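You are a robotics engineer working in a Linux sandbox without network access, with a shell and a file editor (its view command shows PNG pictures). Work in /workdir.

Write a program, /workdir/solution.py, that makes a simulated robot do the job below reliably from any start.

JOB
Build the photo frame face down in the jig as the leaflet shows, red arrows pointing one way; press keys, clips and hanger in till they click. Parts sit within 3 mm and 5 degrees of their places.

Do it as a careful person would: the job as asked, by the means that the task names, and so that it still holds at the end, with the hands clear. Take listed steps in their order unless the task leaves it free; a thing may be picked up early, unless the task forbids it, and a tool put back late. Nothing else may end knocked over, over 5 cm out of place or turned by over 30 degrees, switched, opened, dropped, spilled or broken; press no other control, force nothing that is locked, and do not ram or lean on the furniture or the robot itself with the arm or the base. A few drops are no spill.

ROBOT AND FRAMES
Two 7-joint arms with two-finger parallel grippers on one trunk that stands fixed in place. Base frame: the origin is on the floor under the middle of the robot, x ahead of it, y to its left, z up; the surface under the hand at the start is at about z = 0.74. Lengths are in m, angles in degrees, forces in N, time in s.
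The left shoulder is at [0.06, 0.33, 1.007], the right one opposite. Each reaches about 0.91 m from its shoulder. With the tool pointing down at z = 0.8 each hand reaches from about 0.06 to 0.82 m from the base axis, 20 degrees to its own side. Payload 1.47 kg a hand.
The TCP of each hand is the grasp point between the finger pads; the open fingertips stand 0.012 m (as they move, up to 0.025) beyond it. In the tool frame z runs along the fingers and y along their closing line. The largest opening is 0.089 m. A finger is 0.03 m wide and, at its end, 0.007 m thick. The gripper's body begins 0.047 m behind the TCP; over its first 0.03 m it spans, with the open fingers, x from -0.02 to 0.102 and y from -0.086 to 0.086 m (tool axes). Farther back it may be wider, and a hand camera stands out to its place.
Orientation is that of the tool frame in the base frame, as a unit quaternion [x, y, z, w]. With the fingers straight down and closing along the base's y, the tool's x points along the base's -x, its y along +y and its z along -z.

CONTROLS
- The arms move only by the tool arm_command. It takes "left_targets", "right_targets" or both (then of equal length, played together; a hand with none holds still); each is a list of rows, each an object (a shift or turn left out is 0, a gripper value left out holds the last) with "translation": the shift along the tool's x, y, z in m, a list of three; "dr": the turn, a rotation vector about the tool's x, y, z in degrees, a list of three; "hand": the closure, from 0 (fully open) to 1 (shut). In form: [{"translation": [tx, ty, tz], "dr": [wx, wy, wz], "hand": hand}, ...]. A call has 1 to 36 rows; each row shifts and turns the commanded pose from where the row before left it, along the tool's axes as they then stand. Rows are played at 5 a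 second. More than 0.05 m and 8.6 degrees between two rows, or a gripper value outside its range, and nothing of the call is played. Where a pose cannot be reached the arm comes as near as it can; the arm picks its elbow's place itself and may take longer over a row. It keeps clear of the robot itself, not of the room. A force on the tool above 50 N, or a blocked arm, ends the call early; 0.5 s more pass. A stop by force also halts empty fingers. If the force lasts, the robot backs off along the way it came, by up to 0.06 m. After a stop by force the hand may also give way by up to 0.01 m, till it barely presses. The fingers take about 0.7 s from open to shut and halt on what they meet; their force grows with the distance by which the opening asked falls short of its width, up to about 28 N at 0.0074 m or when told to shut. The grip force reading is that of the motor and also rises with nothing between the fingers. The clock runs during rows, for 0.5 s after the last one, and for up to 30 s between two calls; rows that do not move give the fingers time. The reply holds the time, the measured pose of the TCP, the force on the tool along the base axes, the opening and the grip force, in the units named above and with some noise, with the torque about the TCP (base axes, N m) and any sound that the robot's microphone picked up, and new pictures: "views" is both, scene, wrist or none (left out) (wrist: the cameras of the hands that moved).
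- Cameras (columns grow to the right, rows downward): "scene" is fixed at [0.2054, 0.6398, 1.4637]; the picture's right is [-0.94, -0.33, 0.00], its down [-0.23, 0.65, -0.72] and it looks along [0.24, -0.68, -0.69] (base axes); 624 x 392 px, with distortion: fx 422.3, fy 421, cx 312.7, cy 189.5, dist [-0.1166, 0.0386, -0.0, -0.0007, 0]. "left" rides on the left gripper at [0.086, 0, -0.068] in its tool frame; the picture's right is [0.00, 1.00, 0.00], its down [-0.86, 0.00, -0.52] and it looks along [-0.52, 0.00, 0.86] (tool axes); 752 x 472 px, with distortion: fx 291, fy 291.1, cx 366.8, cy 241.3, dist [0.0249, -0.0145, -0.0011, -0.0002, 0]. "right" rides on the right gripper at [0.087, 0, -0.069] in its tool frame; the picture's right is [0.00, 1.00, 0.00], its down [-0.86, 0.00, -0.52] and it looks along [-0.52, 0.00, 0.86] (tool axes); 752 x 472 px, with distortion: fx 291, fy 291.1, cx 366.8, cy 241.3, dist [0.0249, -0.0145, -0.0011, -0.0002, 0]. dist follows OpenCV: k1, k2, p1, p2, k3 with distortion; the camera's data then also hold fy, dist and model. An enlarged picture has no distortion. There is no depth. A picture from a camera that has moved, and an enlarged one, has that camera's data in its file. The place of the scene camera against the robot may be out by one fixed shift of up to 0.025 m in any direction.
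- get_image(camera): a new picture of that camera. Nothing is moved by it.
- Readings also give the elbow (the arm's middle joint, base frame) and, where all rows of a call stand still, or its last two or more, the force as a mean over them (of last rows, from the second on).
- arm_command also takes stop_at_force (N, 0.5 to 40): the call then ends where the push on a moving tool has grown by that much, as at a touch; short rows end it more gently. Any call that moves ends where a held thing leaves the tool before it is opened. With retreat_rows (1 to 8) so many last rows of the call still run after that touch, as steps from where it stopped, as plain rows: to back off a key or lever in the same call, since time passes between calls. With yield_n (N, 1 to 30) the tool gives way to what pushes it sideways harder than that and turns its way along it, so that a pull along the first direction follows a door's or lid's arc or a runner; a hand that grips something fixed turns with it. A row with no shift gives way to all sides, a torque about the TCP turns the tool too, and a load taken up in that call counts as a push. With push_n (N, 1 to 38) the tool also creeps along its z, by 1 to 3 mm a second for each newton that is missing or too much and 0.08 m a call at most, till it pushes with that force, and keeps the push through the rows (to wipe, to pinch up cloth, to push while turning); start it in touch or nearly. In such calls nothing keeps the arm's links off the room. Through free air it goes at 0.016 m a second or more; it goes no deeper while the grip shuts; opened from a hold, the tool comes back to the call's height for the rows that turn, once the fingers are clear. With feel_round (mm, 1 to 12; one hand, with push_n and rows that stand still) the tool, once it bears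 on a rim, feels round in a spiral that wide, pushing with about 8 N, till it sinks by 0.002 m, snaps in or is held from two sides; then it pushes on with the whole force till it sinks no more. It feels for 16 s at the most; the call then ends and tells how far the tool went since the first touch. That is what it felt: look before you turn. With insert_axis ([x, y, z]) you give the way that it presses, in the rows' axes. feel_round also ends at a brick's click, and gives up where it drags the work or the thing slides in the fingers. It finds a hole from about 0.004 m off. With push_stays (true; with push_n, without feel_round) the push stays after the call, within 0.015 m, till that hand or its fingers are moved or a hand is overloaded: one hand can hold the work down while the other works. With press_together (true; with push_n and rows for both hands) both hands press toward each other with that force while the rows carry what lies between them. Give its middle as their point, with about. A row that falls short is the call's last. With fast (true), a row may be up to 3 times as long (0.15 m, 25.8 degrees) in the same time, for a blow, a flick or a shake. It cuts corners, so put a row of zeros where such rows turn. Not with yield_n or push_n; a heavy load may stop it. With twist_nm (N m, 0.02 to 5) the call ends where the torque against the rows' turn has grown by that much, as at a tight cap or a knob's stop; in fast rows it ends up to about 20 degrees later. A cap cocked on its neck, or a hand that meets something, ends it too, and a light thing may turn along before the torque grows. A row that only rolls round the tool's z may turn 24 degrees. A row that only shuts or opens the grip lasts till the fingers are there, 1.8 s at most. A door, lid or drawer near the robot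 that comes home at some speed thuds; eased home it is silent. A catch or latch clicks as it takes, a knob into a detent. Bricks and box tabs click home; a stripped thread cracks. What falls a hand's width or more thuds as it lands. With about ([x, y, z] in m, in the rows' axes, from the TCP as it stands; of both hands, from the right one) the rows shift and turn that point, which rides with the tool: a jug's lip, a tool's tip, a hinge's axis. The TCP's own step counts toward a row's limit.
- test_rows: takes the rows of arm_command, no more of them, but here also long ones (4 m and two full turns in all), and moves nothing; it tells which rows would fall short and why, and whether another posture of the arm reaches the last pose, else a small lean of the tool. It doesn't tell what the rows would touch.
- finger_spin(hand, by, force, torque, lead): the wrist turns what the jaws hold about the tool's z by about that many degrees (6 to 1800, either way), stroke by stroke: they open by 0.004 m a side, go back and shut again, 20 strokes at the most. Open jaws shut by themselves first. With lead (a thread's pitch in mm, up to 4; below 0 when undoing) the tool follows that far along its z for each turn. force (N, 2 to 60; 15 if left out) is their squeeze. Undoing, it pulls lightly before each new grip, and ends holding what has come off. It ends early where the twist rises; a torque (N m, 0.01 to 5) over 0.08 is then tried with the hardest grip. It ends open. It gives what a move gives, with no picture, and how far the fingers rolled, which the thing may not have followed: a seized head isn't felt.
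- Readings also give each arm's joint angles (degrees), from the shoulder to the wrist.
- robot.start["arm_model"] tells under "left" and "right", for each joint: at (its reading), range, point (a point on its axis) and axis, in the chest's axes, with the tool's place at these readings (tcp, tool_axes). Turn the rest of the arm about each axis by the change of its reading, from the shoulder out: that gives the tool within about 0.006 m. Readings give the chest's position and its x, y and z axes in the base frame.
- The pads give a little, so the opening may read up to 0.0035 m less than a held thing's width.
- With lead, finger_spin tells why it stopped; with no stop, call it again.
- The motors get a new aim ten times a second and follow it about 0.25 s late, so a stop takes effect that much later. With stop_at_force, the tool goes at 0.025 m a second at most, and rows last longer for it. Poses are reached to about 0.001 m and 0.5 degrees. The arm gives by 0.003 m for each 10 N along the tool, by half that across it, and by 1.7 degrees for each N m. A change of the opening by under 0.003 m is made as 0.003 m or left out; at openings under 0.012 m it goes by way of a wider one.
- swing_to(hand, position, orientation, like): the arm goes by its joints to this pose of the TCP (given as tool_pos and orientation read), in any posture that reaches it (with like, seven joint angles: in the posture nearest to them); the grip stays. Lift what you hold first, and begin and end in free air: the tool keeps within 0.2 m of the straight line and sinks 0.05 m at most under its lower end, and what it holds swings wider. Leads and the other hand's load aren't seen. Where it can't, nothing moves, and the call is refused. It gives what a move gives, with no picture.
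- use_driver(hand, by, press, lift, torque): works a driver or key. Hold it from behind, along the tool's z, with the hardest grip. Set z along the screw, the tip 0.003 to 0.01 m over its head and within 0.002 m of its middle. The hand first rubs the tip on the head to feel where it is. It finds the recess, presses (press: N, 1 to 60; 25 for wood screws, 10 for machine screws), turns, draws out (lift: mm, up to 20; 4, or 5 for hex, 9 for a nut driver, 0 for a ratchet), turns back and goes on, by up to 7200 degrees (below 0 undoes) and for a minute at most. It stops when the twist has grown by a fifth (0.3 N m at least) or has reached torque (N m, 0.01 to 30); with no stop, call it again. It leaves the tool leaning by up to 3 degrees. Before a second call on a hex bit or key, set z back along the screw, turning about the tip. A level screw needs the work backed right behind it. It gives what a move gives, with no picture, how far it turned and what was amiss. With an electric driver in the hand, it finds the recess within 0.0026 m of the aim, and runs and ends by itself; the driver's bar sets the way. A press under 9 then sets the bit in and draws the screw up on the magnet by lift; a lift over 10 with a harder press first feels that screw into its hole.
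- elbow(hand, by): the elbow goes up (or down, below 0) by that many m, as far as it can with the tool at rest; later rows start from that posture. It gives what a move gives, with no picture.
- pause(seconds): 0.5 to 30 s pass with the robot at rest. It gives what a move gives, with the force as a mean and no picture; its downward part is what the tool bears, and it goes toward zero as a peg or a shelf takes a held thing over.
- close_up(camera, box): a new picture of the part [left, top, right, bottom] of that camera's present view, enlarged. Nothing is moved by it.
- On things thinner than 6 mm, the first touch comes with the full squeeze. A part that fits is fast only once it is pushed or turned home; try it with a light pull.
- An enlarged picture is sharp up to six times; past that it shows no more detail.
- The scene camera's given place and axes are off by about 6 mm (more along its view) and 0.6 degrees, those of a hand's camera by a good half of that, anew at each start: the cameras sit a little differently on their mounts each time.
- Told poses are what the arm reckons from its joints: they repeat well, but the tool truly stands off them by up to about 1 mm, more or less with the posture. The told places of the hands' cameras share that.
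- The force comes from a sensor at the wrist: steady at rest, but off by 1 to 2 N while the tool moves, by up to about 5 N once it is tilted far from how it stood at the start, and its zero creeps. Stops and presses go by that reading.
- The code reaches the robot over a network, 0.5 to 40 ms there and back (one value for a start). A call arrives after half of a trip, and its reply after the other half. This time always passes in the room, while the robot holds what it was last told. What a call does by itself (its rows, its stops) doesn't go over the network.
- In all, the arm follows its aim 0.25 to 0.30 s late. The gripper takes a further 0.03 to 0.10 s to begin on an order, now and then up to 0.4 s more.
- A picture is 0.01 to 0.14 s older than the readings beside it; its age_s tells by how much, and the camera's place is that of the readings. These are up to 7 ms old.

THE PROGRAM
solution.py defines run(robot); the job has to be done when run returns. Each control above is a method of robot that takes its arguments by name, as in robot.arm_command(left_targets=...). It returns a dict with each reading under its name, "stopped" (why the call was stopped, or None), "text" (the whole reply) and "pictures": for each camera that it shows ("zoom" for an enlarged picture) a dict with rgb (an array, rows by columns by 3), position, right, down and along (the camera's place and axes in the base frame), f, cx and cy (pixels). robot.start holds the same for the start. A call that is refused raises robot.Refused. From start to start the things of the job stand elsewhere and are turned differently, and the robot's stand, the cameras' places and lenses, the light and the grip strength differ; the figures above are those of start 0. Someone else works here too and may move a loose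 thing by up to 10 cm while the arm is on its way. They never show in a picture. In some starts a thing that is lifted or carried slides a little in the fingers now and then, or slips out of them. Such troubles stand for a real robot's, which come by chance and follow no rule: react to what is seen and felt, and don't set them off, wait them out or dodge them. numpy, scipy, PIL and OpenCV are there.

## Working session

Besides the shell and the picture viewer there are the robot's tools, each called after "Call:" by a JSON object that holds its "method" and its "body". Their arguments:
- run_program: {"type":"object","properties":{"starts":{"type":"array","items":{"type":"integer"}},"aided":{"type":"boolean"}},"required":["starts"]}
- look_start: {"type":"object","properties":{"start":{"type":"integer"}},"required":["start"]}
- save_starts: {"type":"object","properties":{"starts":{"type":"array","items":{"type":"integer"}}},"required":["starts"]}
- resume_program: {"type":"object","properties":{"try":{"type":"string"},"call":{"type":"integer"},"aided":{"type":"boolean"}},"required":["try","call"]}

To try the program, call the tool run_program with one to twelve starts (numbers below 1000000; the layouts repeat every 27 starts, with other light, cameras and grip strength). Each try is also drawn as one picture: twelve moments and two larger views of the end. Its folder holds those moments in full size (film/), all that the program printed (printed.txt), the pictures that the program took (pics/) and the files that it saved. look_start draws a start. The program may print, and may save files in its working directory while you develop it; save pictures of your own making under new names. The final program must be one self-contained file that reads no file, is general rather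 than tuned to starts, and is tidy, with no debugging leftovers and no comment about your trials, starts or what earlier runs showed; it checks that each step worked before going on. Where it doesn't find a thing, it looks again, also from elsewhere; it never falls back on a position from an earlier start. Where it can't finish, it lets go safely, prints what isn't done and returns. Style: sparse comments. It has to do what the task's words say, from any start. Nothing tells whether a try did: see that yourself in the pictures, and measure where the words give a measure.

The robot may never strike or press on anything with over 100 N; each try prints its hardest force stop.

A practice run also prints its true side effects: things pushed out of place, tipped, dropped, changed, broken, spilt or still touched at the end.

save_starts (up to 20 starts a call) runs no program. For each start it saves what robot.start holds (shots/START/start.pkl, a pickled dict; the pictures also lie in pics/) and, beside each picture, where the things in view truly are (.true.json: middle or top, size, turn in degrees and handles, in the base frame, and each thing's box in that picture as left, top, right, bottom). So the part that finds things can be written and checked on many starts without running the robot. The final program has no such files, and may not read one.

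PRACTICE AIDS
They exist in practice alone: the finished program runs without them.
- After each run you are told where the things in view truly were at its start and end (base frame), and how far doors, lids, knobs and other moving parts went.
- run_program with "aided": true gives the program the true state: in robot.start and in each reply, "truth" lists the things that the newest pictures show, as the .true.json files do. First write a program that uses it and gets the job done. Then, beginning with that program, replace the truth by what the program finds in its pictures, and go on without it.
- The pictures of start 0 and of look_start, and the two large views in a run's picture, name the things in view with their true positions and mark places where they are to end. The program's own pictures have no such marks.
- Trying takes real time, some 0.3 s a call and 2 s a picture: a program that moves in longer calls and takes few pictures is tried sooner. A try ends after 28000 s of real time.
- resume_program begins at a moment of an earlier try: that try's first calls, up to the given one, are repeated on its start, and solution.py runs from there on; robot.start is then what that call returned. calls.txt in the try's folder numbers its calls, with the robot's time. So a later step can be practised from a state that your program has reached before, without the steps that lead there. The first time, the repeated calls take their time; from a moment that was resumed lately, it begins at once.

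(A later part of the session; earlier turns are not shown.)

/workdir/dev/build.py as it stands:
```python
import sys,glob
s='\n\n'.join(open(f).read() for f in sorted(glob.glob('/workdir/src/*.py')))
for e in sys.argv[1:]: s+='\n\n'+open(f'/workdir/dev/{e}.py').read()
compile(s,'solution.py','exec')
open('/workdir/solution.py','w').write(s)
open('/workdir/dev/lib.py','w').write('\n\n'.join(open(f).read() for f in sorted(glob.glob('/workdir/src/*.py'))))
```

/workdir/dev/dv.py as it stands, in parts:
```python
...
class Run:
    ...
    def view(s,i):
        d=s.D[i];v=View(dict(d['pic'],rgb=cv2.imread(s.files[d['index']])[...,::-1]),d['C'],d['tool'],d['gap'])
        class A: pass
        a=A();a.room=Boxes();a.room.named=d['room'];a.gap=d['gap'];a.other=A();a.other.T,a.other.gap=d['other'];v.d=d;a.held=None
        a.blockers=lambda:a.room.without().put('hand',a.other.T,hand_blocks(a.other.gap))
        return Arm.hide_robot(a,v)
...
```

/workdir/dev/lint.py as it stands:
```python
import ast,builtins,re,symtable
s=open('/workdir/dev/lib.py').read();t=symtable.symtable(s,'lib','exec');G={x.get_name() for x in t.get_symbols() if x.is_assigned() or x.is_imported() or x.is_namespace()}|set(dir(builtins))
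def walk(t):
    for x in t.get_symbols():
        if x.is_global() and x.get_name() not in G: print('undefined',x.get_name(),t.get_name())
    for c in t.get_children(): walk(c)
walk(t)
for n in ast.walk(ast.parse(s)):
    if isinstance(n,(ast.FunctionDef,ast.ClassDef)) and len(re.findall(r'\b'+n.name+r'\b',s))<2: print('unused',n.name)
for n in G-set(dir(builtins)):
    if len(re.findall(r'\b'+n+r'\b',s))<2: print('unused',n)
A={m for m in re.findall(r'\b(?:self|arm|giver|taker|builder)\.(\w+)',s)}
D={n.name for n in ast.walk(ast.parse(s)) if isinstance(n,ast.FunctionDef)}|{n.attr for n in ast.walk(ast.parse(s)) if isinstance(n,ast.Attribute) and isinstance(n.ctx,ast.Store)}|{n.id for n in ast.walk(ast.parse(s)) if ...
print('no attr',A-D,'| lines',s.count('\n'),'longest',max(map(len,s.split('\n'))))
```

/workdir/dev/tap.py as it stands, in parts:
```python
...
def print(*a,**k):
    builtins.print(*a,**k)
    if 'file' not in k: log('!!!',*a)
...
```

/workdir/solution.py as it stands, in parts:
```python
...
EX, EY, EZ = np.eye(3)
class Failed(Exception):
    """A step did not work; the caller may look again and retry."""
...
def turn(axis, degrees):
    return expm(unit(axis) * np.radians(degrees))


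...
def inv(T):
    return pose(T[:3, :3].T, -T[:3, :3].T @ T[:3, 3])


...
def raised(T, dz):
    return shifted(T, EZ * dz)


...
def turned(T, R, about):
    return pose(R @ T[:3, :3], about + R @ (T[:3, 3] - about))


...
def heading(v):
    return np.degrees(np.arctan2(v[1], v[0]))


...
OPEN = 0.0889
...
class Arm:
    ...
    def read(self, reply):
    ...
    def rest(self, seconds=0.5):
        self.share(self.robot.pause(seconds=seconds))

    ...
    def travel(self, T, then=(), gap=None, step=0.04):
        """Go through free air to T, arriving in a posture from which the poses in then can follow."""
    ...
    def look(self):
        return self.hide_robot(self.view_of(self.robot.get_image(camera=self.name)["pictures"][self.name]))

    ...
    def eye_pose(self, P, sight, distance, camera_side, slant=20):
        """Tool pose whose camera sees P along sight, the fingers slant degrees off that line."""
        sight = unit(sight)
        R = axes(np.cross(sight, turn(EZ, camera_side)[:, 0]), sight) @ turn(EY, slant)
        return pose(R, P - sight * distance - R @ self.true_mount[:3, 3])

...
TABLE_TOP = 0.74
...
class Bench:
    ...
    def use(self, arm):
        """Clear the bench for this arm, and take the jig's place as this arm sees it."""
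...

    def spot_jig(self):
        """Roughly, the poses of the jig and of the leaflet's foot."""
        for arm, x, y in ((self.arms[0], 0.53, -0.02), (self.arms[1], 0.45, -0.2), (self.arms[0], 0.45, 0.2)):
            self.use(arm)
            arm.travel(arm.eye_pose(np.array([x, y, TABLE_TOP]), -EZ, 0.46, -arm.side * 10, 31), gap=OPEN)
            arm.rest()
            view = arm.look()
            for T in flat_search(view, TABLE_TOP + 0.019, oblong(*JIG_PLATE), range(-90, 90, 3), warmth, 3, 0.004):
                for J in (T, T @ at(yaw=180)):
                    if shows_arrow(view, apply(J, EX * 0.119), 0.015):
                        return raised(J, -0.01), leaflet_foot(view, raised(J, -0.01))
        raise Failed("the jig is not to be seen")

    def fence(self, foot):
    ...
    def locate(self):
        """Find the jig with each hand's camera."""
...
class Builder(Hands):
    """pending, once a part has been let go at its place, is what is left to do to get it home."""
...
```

```bash
cd /workdir && cp -r src src_final2 && python3 - <<'E'
import glob
f=[f for f in glob.glob('src/*.py') if 'def spot_jig' in open(f).read()][0]
s=open(f).read()
a="""                        return raised(J, -0.01), leaflet_foot(view, raised(J, -0.01))
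        raise Failed("the jig is not to be seen")
"""
b="""                        return raised(J, -0.01), self.spot_leaflet(arm, view, raised(J, -0.01))
        raise Failed("the jig is not to be seen")

    def spot_leaflet(self, arm, view, J):
        \"\"\"The pose of the leaflet's foot; where the view does not show it, the camera looks farther back.\"\"\"
        foot = leaflet_foot(view, J)
        if foot is not None:
            return foot
        try:
            arm.travel(turned(arm.aim, turn(EY, -15), view.eye))
        except NoWay:
            return None
        arm.rest()
        return leaflet_foot(arm.look(), J)
"""
assert s.count(a)==1
open(f,'w').write(s.replace(a,b))
E
cat > dev/e25.py <<'E'
_lf=leaflet_foot
def leaflet_foot(view,J):
    f=_lf(view,J);print('foot',None if f is None else ((inv(J)@f)[:2,3]*1000).round().tolist()+[round(heading((inv(J)@f)[:,0]))]);return f
def run(robot):
    b=Builder(robot);b.locate()
    arm=b.arms[0];b.use(arm)
    arm.travel(arm.eye_pose(np.array([0.53,-0.02,TABLE_TOP]),-EZ,0.46,-10,31),gap=OPEN);arm.rest();v=arm.look()
    print('forced second look:');arm.travel(turned(arm.aim, turn(EY, -15), v.eye));arm.rest();leaflet_foot(arm.look(),b.J)
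E
python3 dev/build.py e25
```

```text
(no output)
```

Call:
{"method": "run_program", "body": {"starts": [343,316,289,331,344,302], "aided": true}}

```text
start 343: the program ran to its end; ended at 62 s after 36 calls; force stops 0; side effects: none; picture: runs/062_start343/film.png
truly, at the start (base frame, m): short frame rail middle [0.655, 0.255, 0.759], turned 0.0 degrees; long frame rail middle [0.655, 0.183, 0.759], turned 0.0 degrees; short frame rail middle [0.655, 0.327, 0.759], turned 0.0 degrees; long frame rail middle [0.655, 0.399, 0.759], turned 0.0 degrees; small glass pane middle [0.73, -0.197, 0.775], turned 0.0 degrees; mounted photo middle [0.6, -0.197, 0.775], turned 0.0 degrees; photo back middle [0.67, -0.352, 0.776], turned -90.0 degrees; bow tie key middle [0.478, 0.071, 0.755], turned 38.0 degrees; back clip middle [0.785, -0.105, 0.754], turned -67.0 degrees; bow tie key middle [0.694, 0.444, 0.755], turned 56.0 degrees; back clip middle [0.514, -0.323, 0.754], turned -123.0 degrees; bow tie key middle [0.451, 0.429, 0.745], turned -70.0 degrees; back clip middle [0.581, -0.372, 0.754], turned -20.0 degrees; bow tie key middle [0.539, 0.46, 0.746], turned -168.0 degrees; back clip middle [0.678, -0.293, 0.754], turned -111.0 degrees; toothed brass hanger middle [0.495, -0.4, 0.753], turned 119.0 degrees
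truly, at the end (base frame, m): short frame rail middle [0.655, 0.255, 0.759], turned 0.0 degrees; long frame rail middle [0.655, 0.183, 0.759], turned 0.0 degrees; short frame rail middle [0.655, 0.327, 0.759], turned 0.0 degrees; long frame rail middle [0.655, 0.399, 0.759], turned 0.0 degrees; small glass pane middle [0.73, -0.197, 0.775], turned 0.0 degrees; mounted photo middle [0.6, -0.197, 0.775], turned 0.0 degrees; photo back middle [0.67, -0.352, 0.776], turned -90.0 degrees; bow tie key middle [0.478, 0.071, 0.755], turned 38.0 degrees; back clip middle [0.785, -0.105, 0.754], turned -67.0 degrees; bow tie key middle [0.694, 0.444, 0.755], turned 56.0 degrees; back clip middle [0.514, -0.323, 0.754], turned -123.0 degrees; bow tie key middle [0.451, 0.429, 0.745], turned -70.0 degrees; back clip middle [0.581, -0.372, 0.754], turned -20.0 degrees; bow tie key middle [0.539, 0.46, 0.746], turned -168.0 degrees; back clip middle [0.678, -0.293, 0.754], turned -111.0 degrees; toothed brass hanger middle [0.495, -0.4, 0.753], turned 119.0 degrees
foot [218.0, 40.0, 7]
forced second look:
foot [217.0, 10.0, 8]

start 316: the program ran to its end; ended at 68 s after 41 calls; force stops 0; side effects: none; picture: runs/062_start316/film.png
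truly, at the start (base frame, m): short frame rail middle [0.655, 0.255, 0.759], turned 0.0 degrees; long frame rail middle [0.655, 0.183, 0.759], turned 0.0 degrees; short frame rail middle [0.655, 0.327, 0.759], turned 0.0 degrees; long frame rail middle [0.655, 0.399, 0.759], turned 0.0 degrees; small glass pane middle [0.73, -0.197, 0.775], turned 0.0 degrees; mounted photo middle [0.6, -0.197, 0.775], turned 0.0 degrees; photo back middle [0.67, -0.352, 0.776], turned -90.0 degrees; bow tie key middle [0.478, 0.071, 0.755], turned 38.0 degrees; back clip middle [0.785, -0.105, 0.754], turned -67.0 degrees; bow tie key middle [0.694, 0.444, 0.755], turned 56.0 degrees; back clip middle [0.514, -0.323, 0.754], turned -123.0 degrees; bow tie key middle [0.451, 0.429, 0.745], turned -70.0 degrees; back clip middle [0.581, -0.372, 0.754], turned -20.0 degrees; bow tie key middle [0.539, 0.46, 0.746], turned -168.0 degrees; back clip middle [0.678, -0.293, 0.754], turned -111.0 degrees; toothed brass hanger middle [0.495, -0.4, 0.753], turned 119.0 degrees
truly, at the end (base frame, m): short frame rail middle [0.655, 0.255, 0.759], turned 0.0 degrees; long frame rail middle [0.655, 0.183, 0.759], turned 0.0 degrees; short frame rail middle [0.655, 0.327, 0.759], turned 0.0 degrees; long frame rail middle [0.655, 0.399, 0.759], turned 0.0 degrees; small glass pane middle [0.73, -0.197, 0.775], turned 0.0 degrees; mounted photo middle [0.6, -0.197, 0.775], turned 0.0 degrees; photo back middle [0.67, -0.352, 0.776], turned -90.0 degrees; bow tie key middle [0.478, 0.071, 0.755], turned 38.0 degrees; back clip middle [0.785, -0.105, 0.754], turned -67.0 degrees; bow tie key middle [0.694, 0.444, 0.755], turned 56.0 degrees; back clip middle [0.514, -0.323, 0.754], turned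 -123.0 degrees; bow tie key middle [0.451, 0.429, 0.745], turned -70.0 degrees; back clip middle [0.581, -0.372, 0.754], turned -20.0 degrees; bow tie key middle [0.539, 0.46, 0.746], turned -168.0 degrees; back clip middle [0.678, -0.293, 0.754], turned -111.0 degrees; toothed brass hanger middle [0.495, -0.4, 0.753], turned 119.0 degrees
foot None
foot [215.0, 10.0, 7]
forced second look:
foot [215.0, 10.0, 8]

start 289: the program ran to its end; ended at 67 s after 41 calls; force stops 0; side effects: none; picture: runs/062_start289/film.png
truly, at the start (base frame, m): short frame rail middle [0.655, 0.255, 0.759], turned 0.0 degrees; long frame rail middle [0.655, 0.183, 0.759], turned 0.0 degrees; short frame rail middle [0.655, 0.327, 0.759], turned 0.0 degrees; long frame rail middle [0.655, 0.399, 0.759], turned 0.0 degrees; small glass pane middle [0.73, -0.197, 0.775], turned 0.0 degrees; mounted photo middle [0.6, -0.197, 0.775], turned 0.0 degrees; photo back middle [0.67, -0.352, 0.776], turned -90.0 degrees; bow tie key middle [0.478, 0.071, 0.755], turned 38.0 degrees; back clip middle [0.785, -0.105, 0.754], turned -67.0 degrees; bow tie key middle [0.694, 0.444, 0.755], turned 56.0 degrees; back clip middle [0.514, -0.323, 0.754], turned -123.0 degrees; bow tie key middle [0.451, 0.429, 0.745], turned -70.0 degrees; back clip middle [0.581, -0.372, 0.754], turned -20.0 degrees; bow tie key middle [0.539, 0.46, 0.746], turned -168.0 degrees; back clip middle [0.678, -0.293, 0.754], turned -111.0 degrees; toothed brass hanger middle [0.495, -0.4, 0.753], turned 119.0 degrees
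truly, at the end (base frame, m): short frame rail middle [0.655, 0.255, 0.759], turned 0.0 degrees; long frame rail middle [0.655, 0.183, 0.759], turned 0.0 degrees; short frame rail middle [0.655, 0.327, 0.759], turned 0.0 degrees; long frame rail middle [0.655, 0.399, 0.759], turned 0.0 degrees; small glass pane middle [0.73, -0.197, 0.775], turned 0.0 degrees; mounted photo middle [0.6, -0.197, 0.775], turned 0.0 degrees; photo back middle [0.67, -0.352, 0.776], turned -90.0 degrees; bow tie key middle [0.478, 0.071, 0.755], turned 38.0 degrees; back clip middle [0.785, -0.105, 0.754], turned -67.0 degrees; bow tie key middle [0.694, 0.444, 0.755], turned 56.0 degrees; back clip middle [0.514, -0.323, 0.754], turned -123.0 degrees; bow tie key middle [0.451, 0.429, 0.745], turned -70.0 degrees; back clip middle [0.581, -0.372, 0.754], turned -20.0 degrees; bow tie key middle [0.539, 0.46, 0.746], turned -168.0 degrees; back clip middle [0.678, -0.293, 0.754], turned -111.0 degrees; toothed brass hanger middle [0.495, -0.4, 0.753], turned 119.0 degrees
foot None
foot [215.0, 10.0, 7]
forced second look:
foot [216.0, 10.0, 8]

start 331: the program ran to its end; ended at 60 s after 38 calls; force stops 0; side effects: none; picture: runs/062_start331/film.png
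truly, at the start (base frame, m): short frame rail middle [0.655, 0.255, 0.759], turned 0.0 degrees; long frame rail middle [0.606, 0.186, 0.759], turned 1.0 degrees; short frame rail middle [0.676, 0.325, 0.759], turned 9.0 degrees; long frame rail middle [0.655, 0.399, 0.759], turned 0.0 degrees; small glass pane middle [0.73, -0.197, 0.775], turned 0.0 degrees; mounted photo middle [0.6, -0.197, 0.775], turned 0.0 degrees; photo back middle [0.67, -0.352, 0.776], turned -90.0 degrees; bow tie key middle [0.472, 0.358, 0.755], turned 13.0 degrees; back clip middle [0.762, -0.316, 0.754], turned 54.0 degrees; bow tie key middle [0.569, 0.462, 0.745], turned -178.0 degrees; back clip middle [0.664, -0.105, 0.754], turned 76.0 degrees; bow tie key middle [0.472, 0.166, 0.755], turned -19.0 degrees; back clip middle [0.56, -0.312, 0.754], turned 57.0 degrees; bow tie key middle [0.542, 0.318, 0.755], turned 138.0 degrees; back clip middle [0.433, -0.409, 0.745], turned 173.0 degrees; toothed brass hanger middle [0.487, -0.417, 0.752], turned 87.0 degrees
truly, at the end (base frame, m): short frame rail middle [0.655, 0.255, 0.759], turned 0.0 degrees; long frame rail middle [0.606, 0.186, 0.759], turned 1.0 degrees; short frame rail middle [0.676, 0.325, 0.759], turned 9.0 degrees; long frame rail middle [0.655, 0.399, 0.759], turned 0.0 degrees; small glass pane middle [0.73, -0.197, 0.775], turned 0.0 degrees; mounted photo middle [0.6, -0.197, 0.775], turned 0.0 degrees; photo back middle [0.67, -0.352, 0.776], turned -90.0 degrees; bow tie key middle [0.472, 0.358, 0.755], turned 13.0 degrees; back clip middle [0.762, -0.316, 0.754], turned 54.0 degrees; bow tie key middle [0.569, 0.462, 0.745], turned -178.0 degrees; back clip middle [0.664, -0.105, 0.754], turned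 76.0 degrees; bow tie key middle [0.472, 0.166, 0.755], turned -19.0 degrees; back clip middle [0.56, -0.312, 0.754], turned 57.0 degrees; bow tie key middle [0.542, 0.318, 0.755], turned 138.0 degrees; back clip middle [0.433, -0.409, 0.745], turned 173.0 degrees; toothed brass hanger middle [0.487, -0.417, 0.752], turned 87.0 degrees
foot [213.0, -47.0, -12]
forced second look:
foot [217.0, -50.0, -13]

start 344: the program ran to its end; ended at 67 s after 40 calls; force stops 0; side effects: none; picture: runs/062_start344/film.png
truly, at the start (base frame, m): short frame rail middle [0.405, 0.205, 0.759], turned 0.0 degrees; long frame rail middle [0.405, 0.133, 0.759], turned 0.0 degrees; short frame rail middle [0.405, 0.277, 0.759], turned 0.0 degrees; long frame rail middle [0.475, 0.364, 0.759], turned -164.0 degrees; small glass pane middle [0.48, -0.247, 0.775], turned 0.0 degrees; mounted photo middle [0.35, -0.247, 0.775], turned 0.0 degrees; photo back middle [0.42, -0.402, 0.776], turned -90.0 degrees; bow tie key middle [0.32, 0.346, 0.755], turned -63.0 degrees; back clip middle [0.341, -0.472, 0.748], turned -92.0 degrees; bow tie key middle [0.189, 0.177, 0.745], turned -144.0 degrees; back clip middle [0.204, -0.068, 0.745], turned -58.0 degrees; bow tie key middle [0.296, 0.275, 0.755], turned -120.0 degrees; back clip middle [0.179, -0.433, 0.745], turned 69.0 degrees; bow tie key middle [0.444, 0.092, 0.755], turned -178.0 degrees; back clip middle [0.291, -0.399, 0.754], turned -143.0 degrees; toothed brass hanger middle [0.255, -0.412, 0.761], turned -90.0 degrees
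truly, at the end (base frame, m): short frame rail middle [0.405, 0.205, 0.759], turned 0.0 degrees; long frame rail middle [0.405, 0.133, 0.759], turned 0.0 degrees; short frame rail middle [0.405, 0.277, 0.759], turned 0.0 degrees; long frame rail middle [0.475, 0.364, 0.759], turned -164.0 degrees; small glass pane middle [0.48, -0.247, 0.775], turned 0.0 degrees; mounted photo middle [0.35, -0.247, 0.775], turned 0.0 degrees; photo back middle [0.42, -0.402, 0.776], turned -90.0 degrees; back clip middle [0.341, -0.472, 0.748], turned -92.0 degrees; bow tie key middle [0.189, 0.177, 0.745], turned -144.0 degrees; back clip middle [0.204, -0.068, 0.745], turned -58.0 degrees; bow tie key middle [0.296, 0.275, 0.755], turned -120.0 degrees; back clip middle [0.179, -0.433, 0.745], turned 69.0 degrees; bow tie key middle [0.444, 0.092, 0.755], turned -178.0 degrees; back clip middle [0.291, -0.399, 0.754], turned -143.0 degrees; toothed brass hanger middle [0.255, -0.412, 0.761], turned -90.0 degrees; leaflet middle [0.694, -0.045, 0.873], turned -83.0 degrees
foot [202.0, -20.0, 7]
forced second look:
foot [205.0, -30.0, 7]

start 302: the program ran to its end; ended at 61 s after 36 calls; force stops 0; side effects: none; picture: runs/062_start302/film.png
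truly, at the start (base frame, m): short frame rail middle [0.605, 0.305, 0.759], turned 0.0 degrees; long frame rail middle [0.605, 0.233, 0.759], turned 0.0 degrees; short frame rail middle [0.605, 0.377, 0.759], turned 0.0 degrees; long frame rail middle [0.605, 0.449, 0.759], turned 0.0 degrees; small glass pane middle [0.68, -0.147, 0.775], turned 0.0 degrees; mounted photo middle [0.55, -0.147, 0.775], turned 0.0 degrees; photo back middle [0.62, -0.302, 0.776], turned -90.0 degrees; bow tie key middle [0.613, 0.494, 0.755], turned -109.0 degrees; back clip middle [0.498, -0.308, 0.754], turned 177.0 degrees; bow tie key middle [0.491, 0.317, 0.755], turned 150.0 degrees; back clip middle [0.489, -0.246, 0.754], turned 149.0 degrees; bow tie key middle [0.406, 0.166, 0.745], turned 106.0 degrees; back clip middle [0.734, -0.273, 0.754], turned 31.0 degrees; bow tie key middle [0.429, 0.12, 0.755], turned -59.0 degrees; back clip middle [0.4, -0.02, 0.745], turned -8.0 degrees; toothed brass hanger middle [0.595, -0.371, 0.749], turned 46.0 degrees
truly, at the end (base frame, m): short frame rail middle [0.605, 0.305, 0.759], turned 0.0 degrees; long frame rail middle [0.605, 0.233, 0.759], turned 0.0 degrees; short frame rail middle [0.605, 0.377, 0.759], turned 0.0 degrees; long frame rail middle [0.605, 0.449, 0.759], turned 0.0 degrees; small glass pane middle [0.68, -0.147, 0.775], turned 0.0 degrees; mounted photo middle [0.55, -0.147, 0.775], turned 0.0 degrees; photo back middle [0.62, -0.302, 0.776], turned -90.0 degrees; bow tie key middle [0.613, 0.494, 0.755], turned -109.0 degrees; back clip middle [0.498, -0.308, 0.754], turned 177.0 degrees; bow tie key middle [0.491, 0.317, 0.755], turned 150.0 degrees; back clip middle [0.489, -0.246, 0.754], turned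 149.0 degrees; bow tie key middle [0.406, 0.166, 0.745], turned 106.0 degrees; back clip middle [0.734, -0.273, 0.754], turned 31.0 degrees; bow tie key middle [0.429, 0.12, 0.755], turned -59.0 degrees; back clip middle [0.4, -0.02, 0.745], turned -8.0 degrees; toothed brass hanger middle [0.595, -0.371, 0.749], turned 46.0 degrees
foot [223.0, 90.0, -8]
forced second look:
foot [222.0, 90.0, -9]
```

```bash
cd /workdir && python3 dev/build.py && python3 dev/lint.py; cp solution.py final_candidate_3.py; md5sum solution.py final_candidate_*.py; wc solution.py; diff final_candidate_2.py solution.py
```

```text
unused run
unused run
no attr set() | lines 2689 longest 120
eadaf88164fc2a640597705b1c386610  solution.py
1e8ccc3044d4247e4b28ac40687451a2  final_candidate_1.py
826fac54209d8824ae14cef8981b555f  final_candidate_2.py
eadaf88164fc2a640597705b1c386610  final_candidate_3.py
  2689  16030 129543 solution.py
1569c1569
<                         return raised(J, -0.01), leaflet_foot(view, raised(J, -0.01))
---
>                         return raised(J, -0.01), self.spot_leaflet(arm, view, raised(J, -0.01))
1570a1571,1582
> 
>     def spot_leaflet(self, arm, view, J):
>         """The pose of the leaflet's foot; where the view does not show it, the camera looks farther back."""
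>         foot = leaflet_foot(view, J)
>         if foot is not None:
>             return foot
>         try:
>             arm.travel(turned(arm.aim, turn(EY, -15), view.eye))
>         except NoWay:
>             return None
>         arm.rest()
>         return leaflet_foot(arm.look(), J)
```

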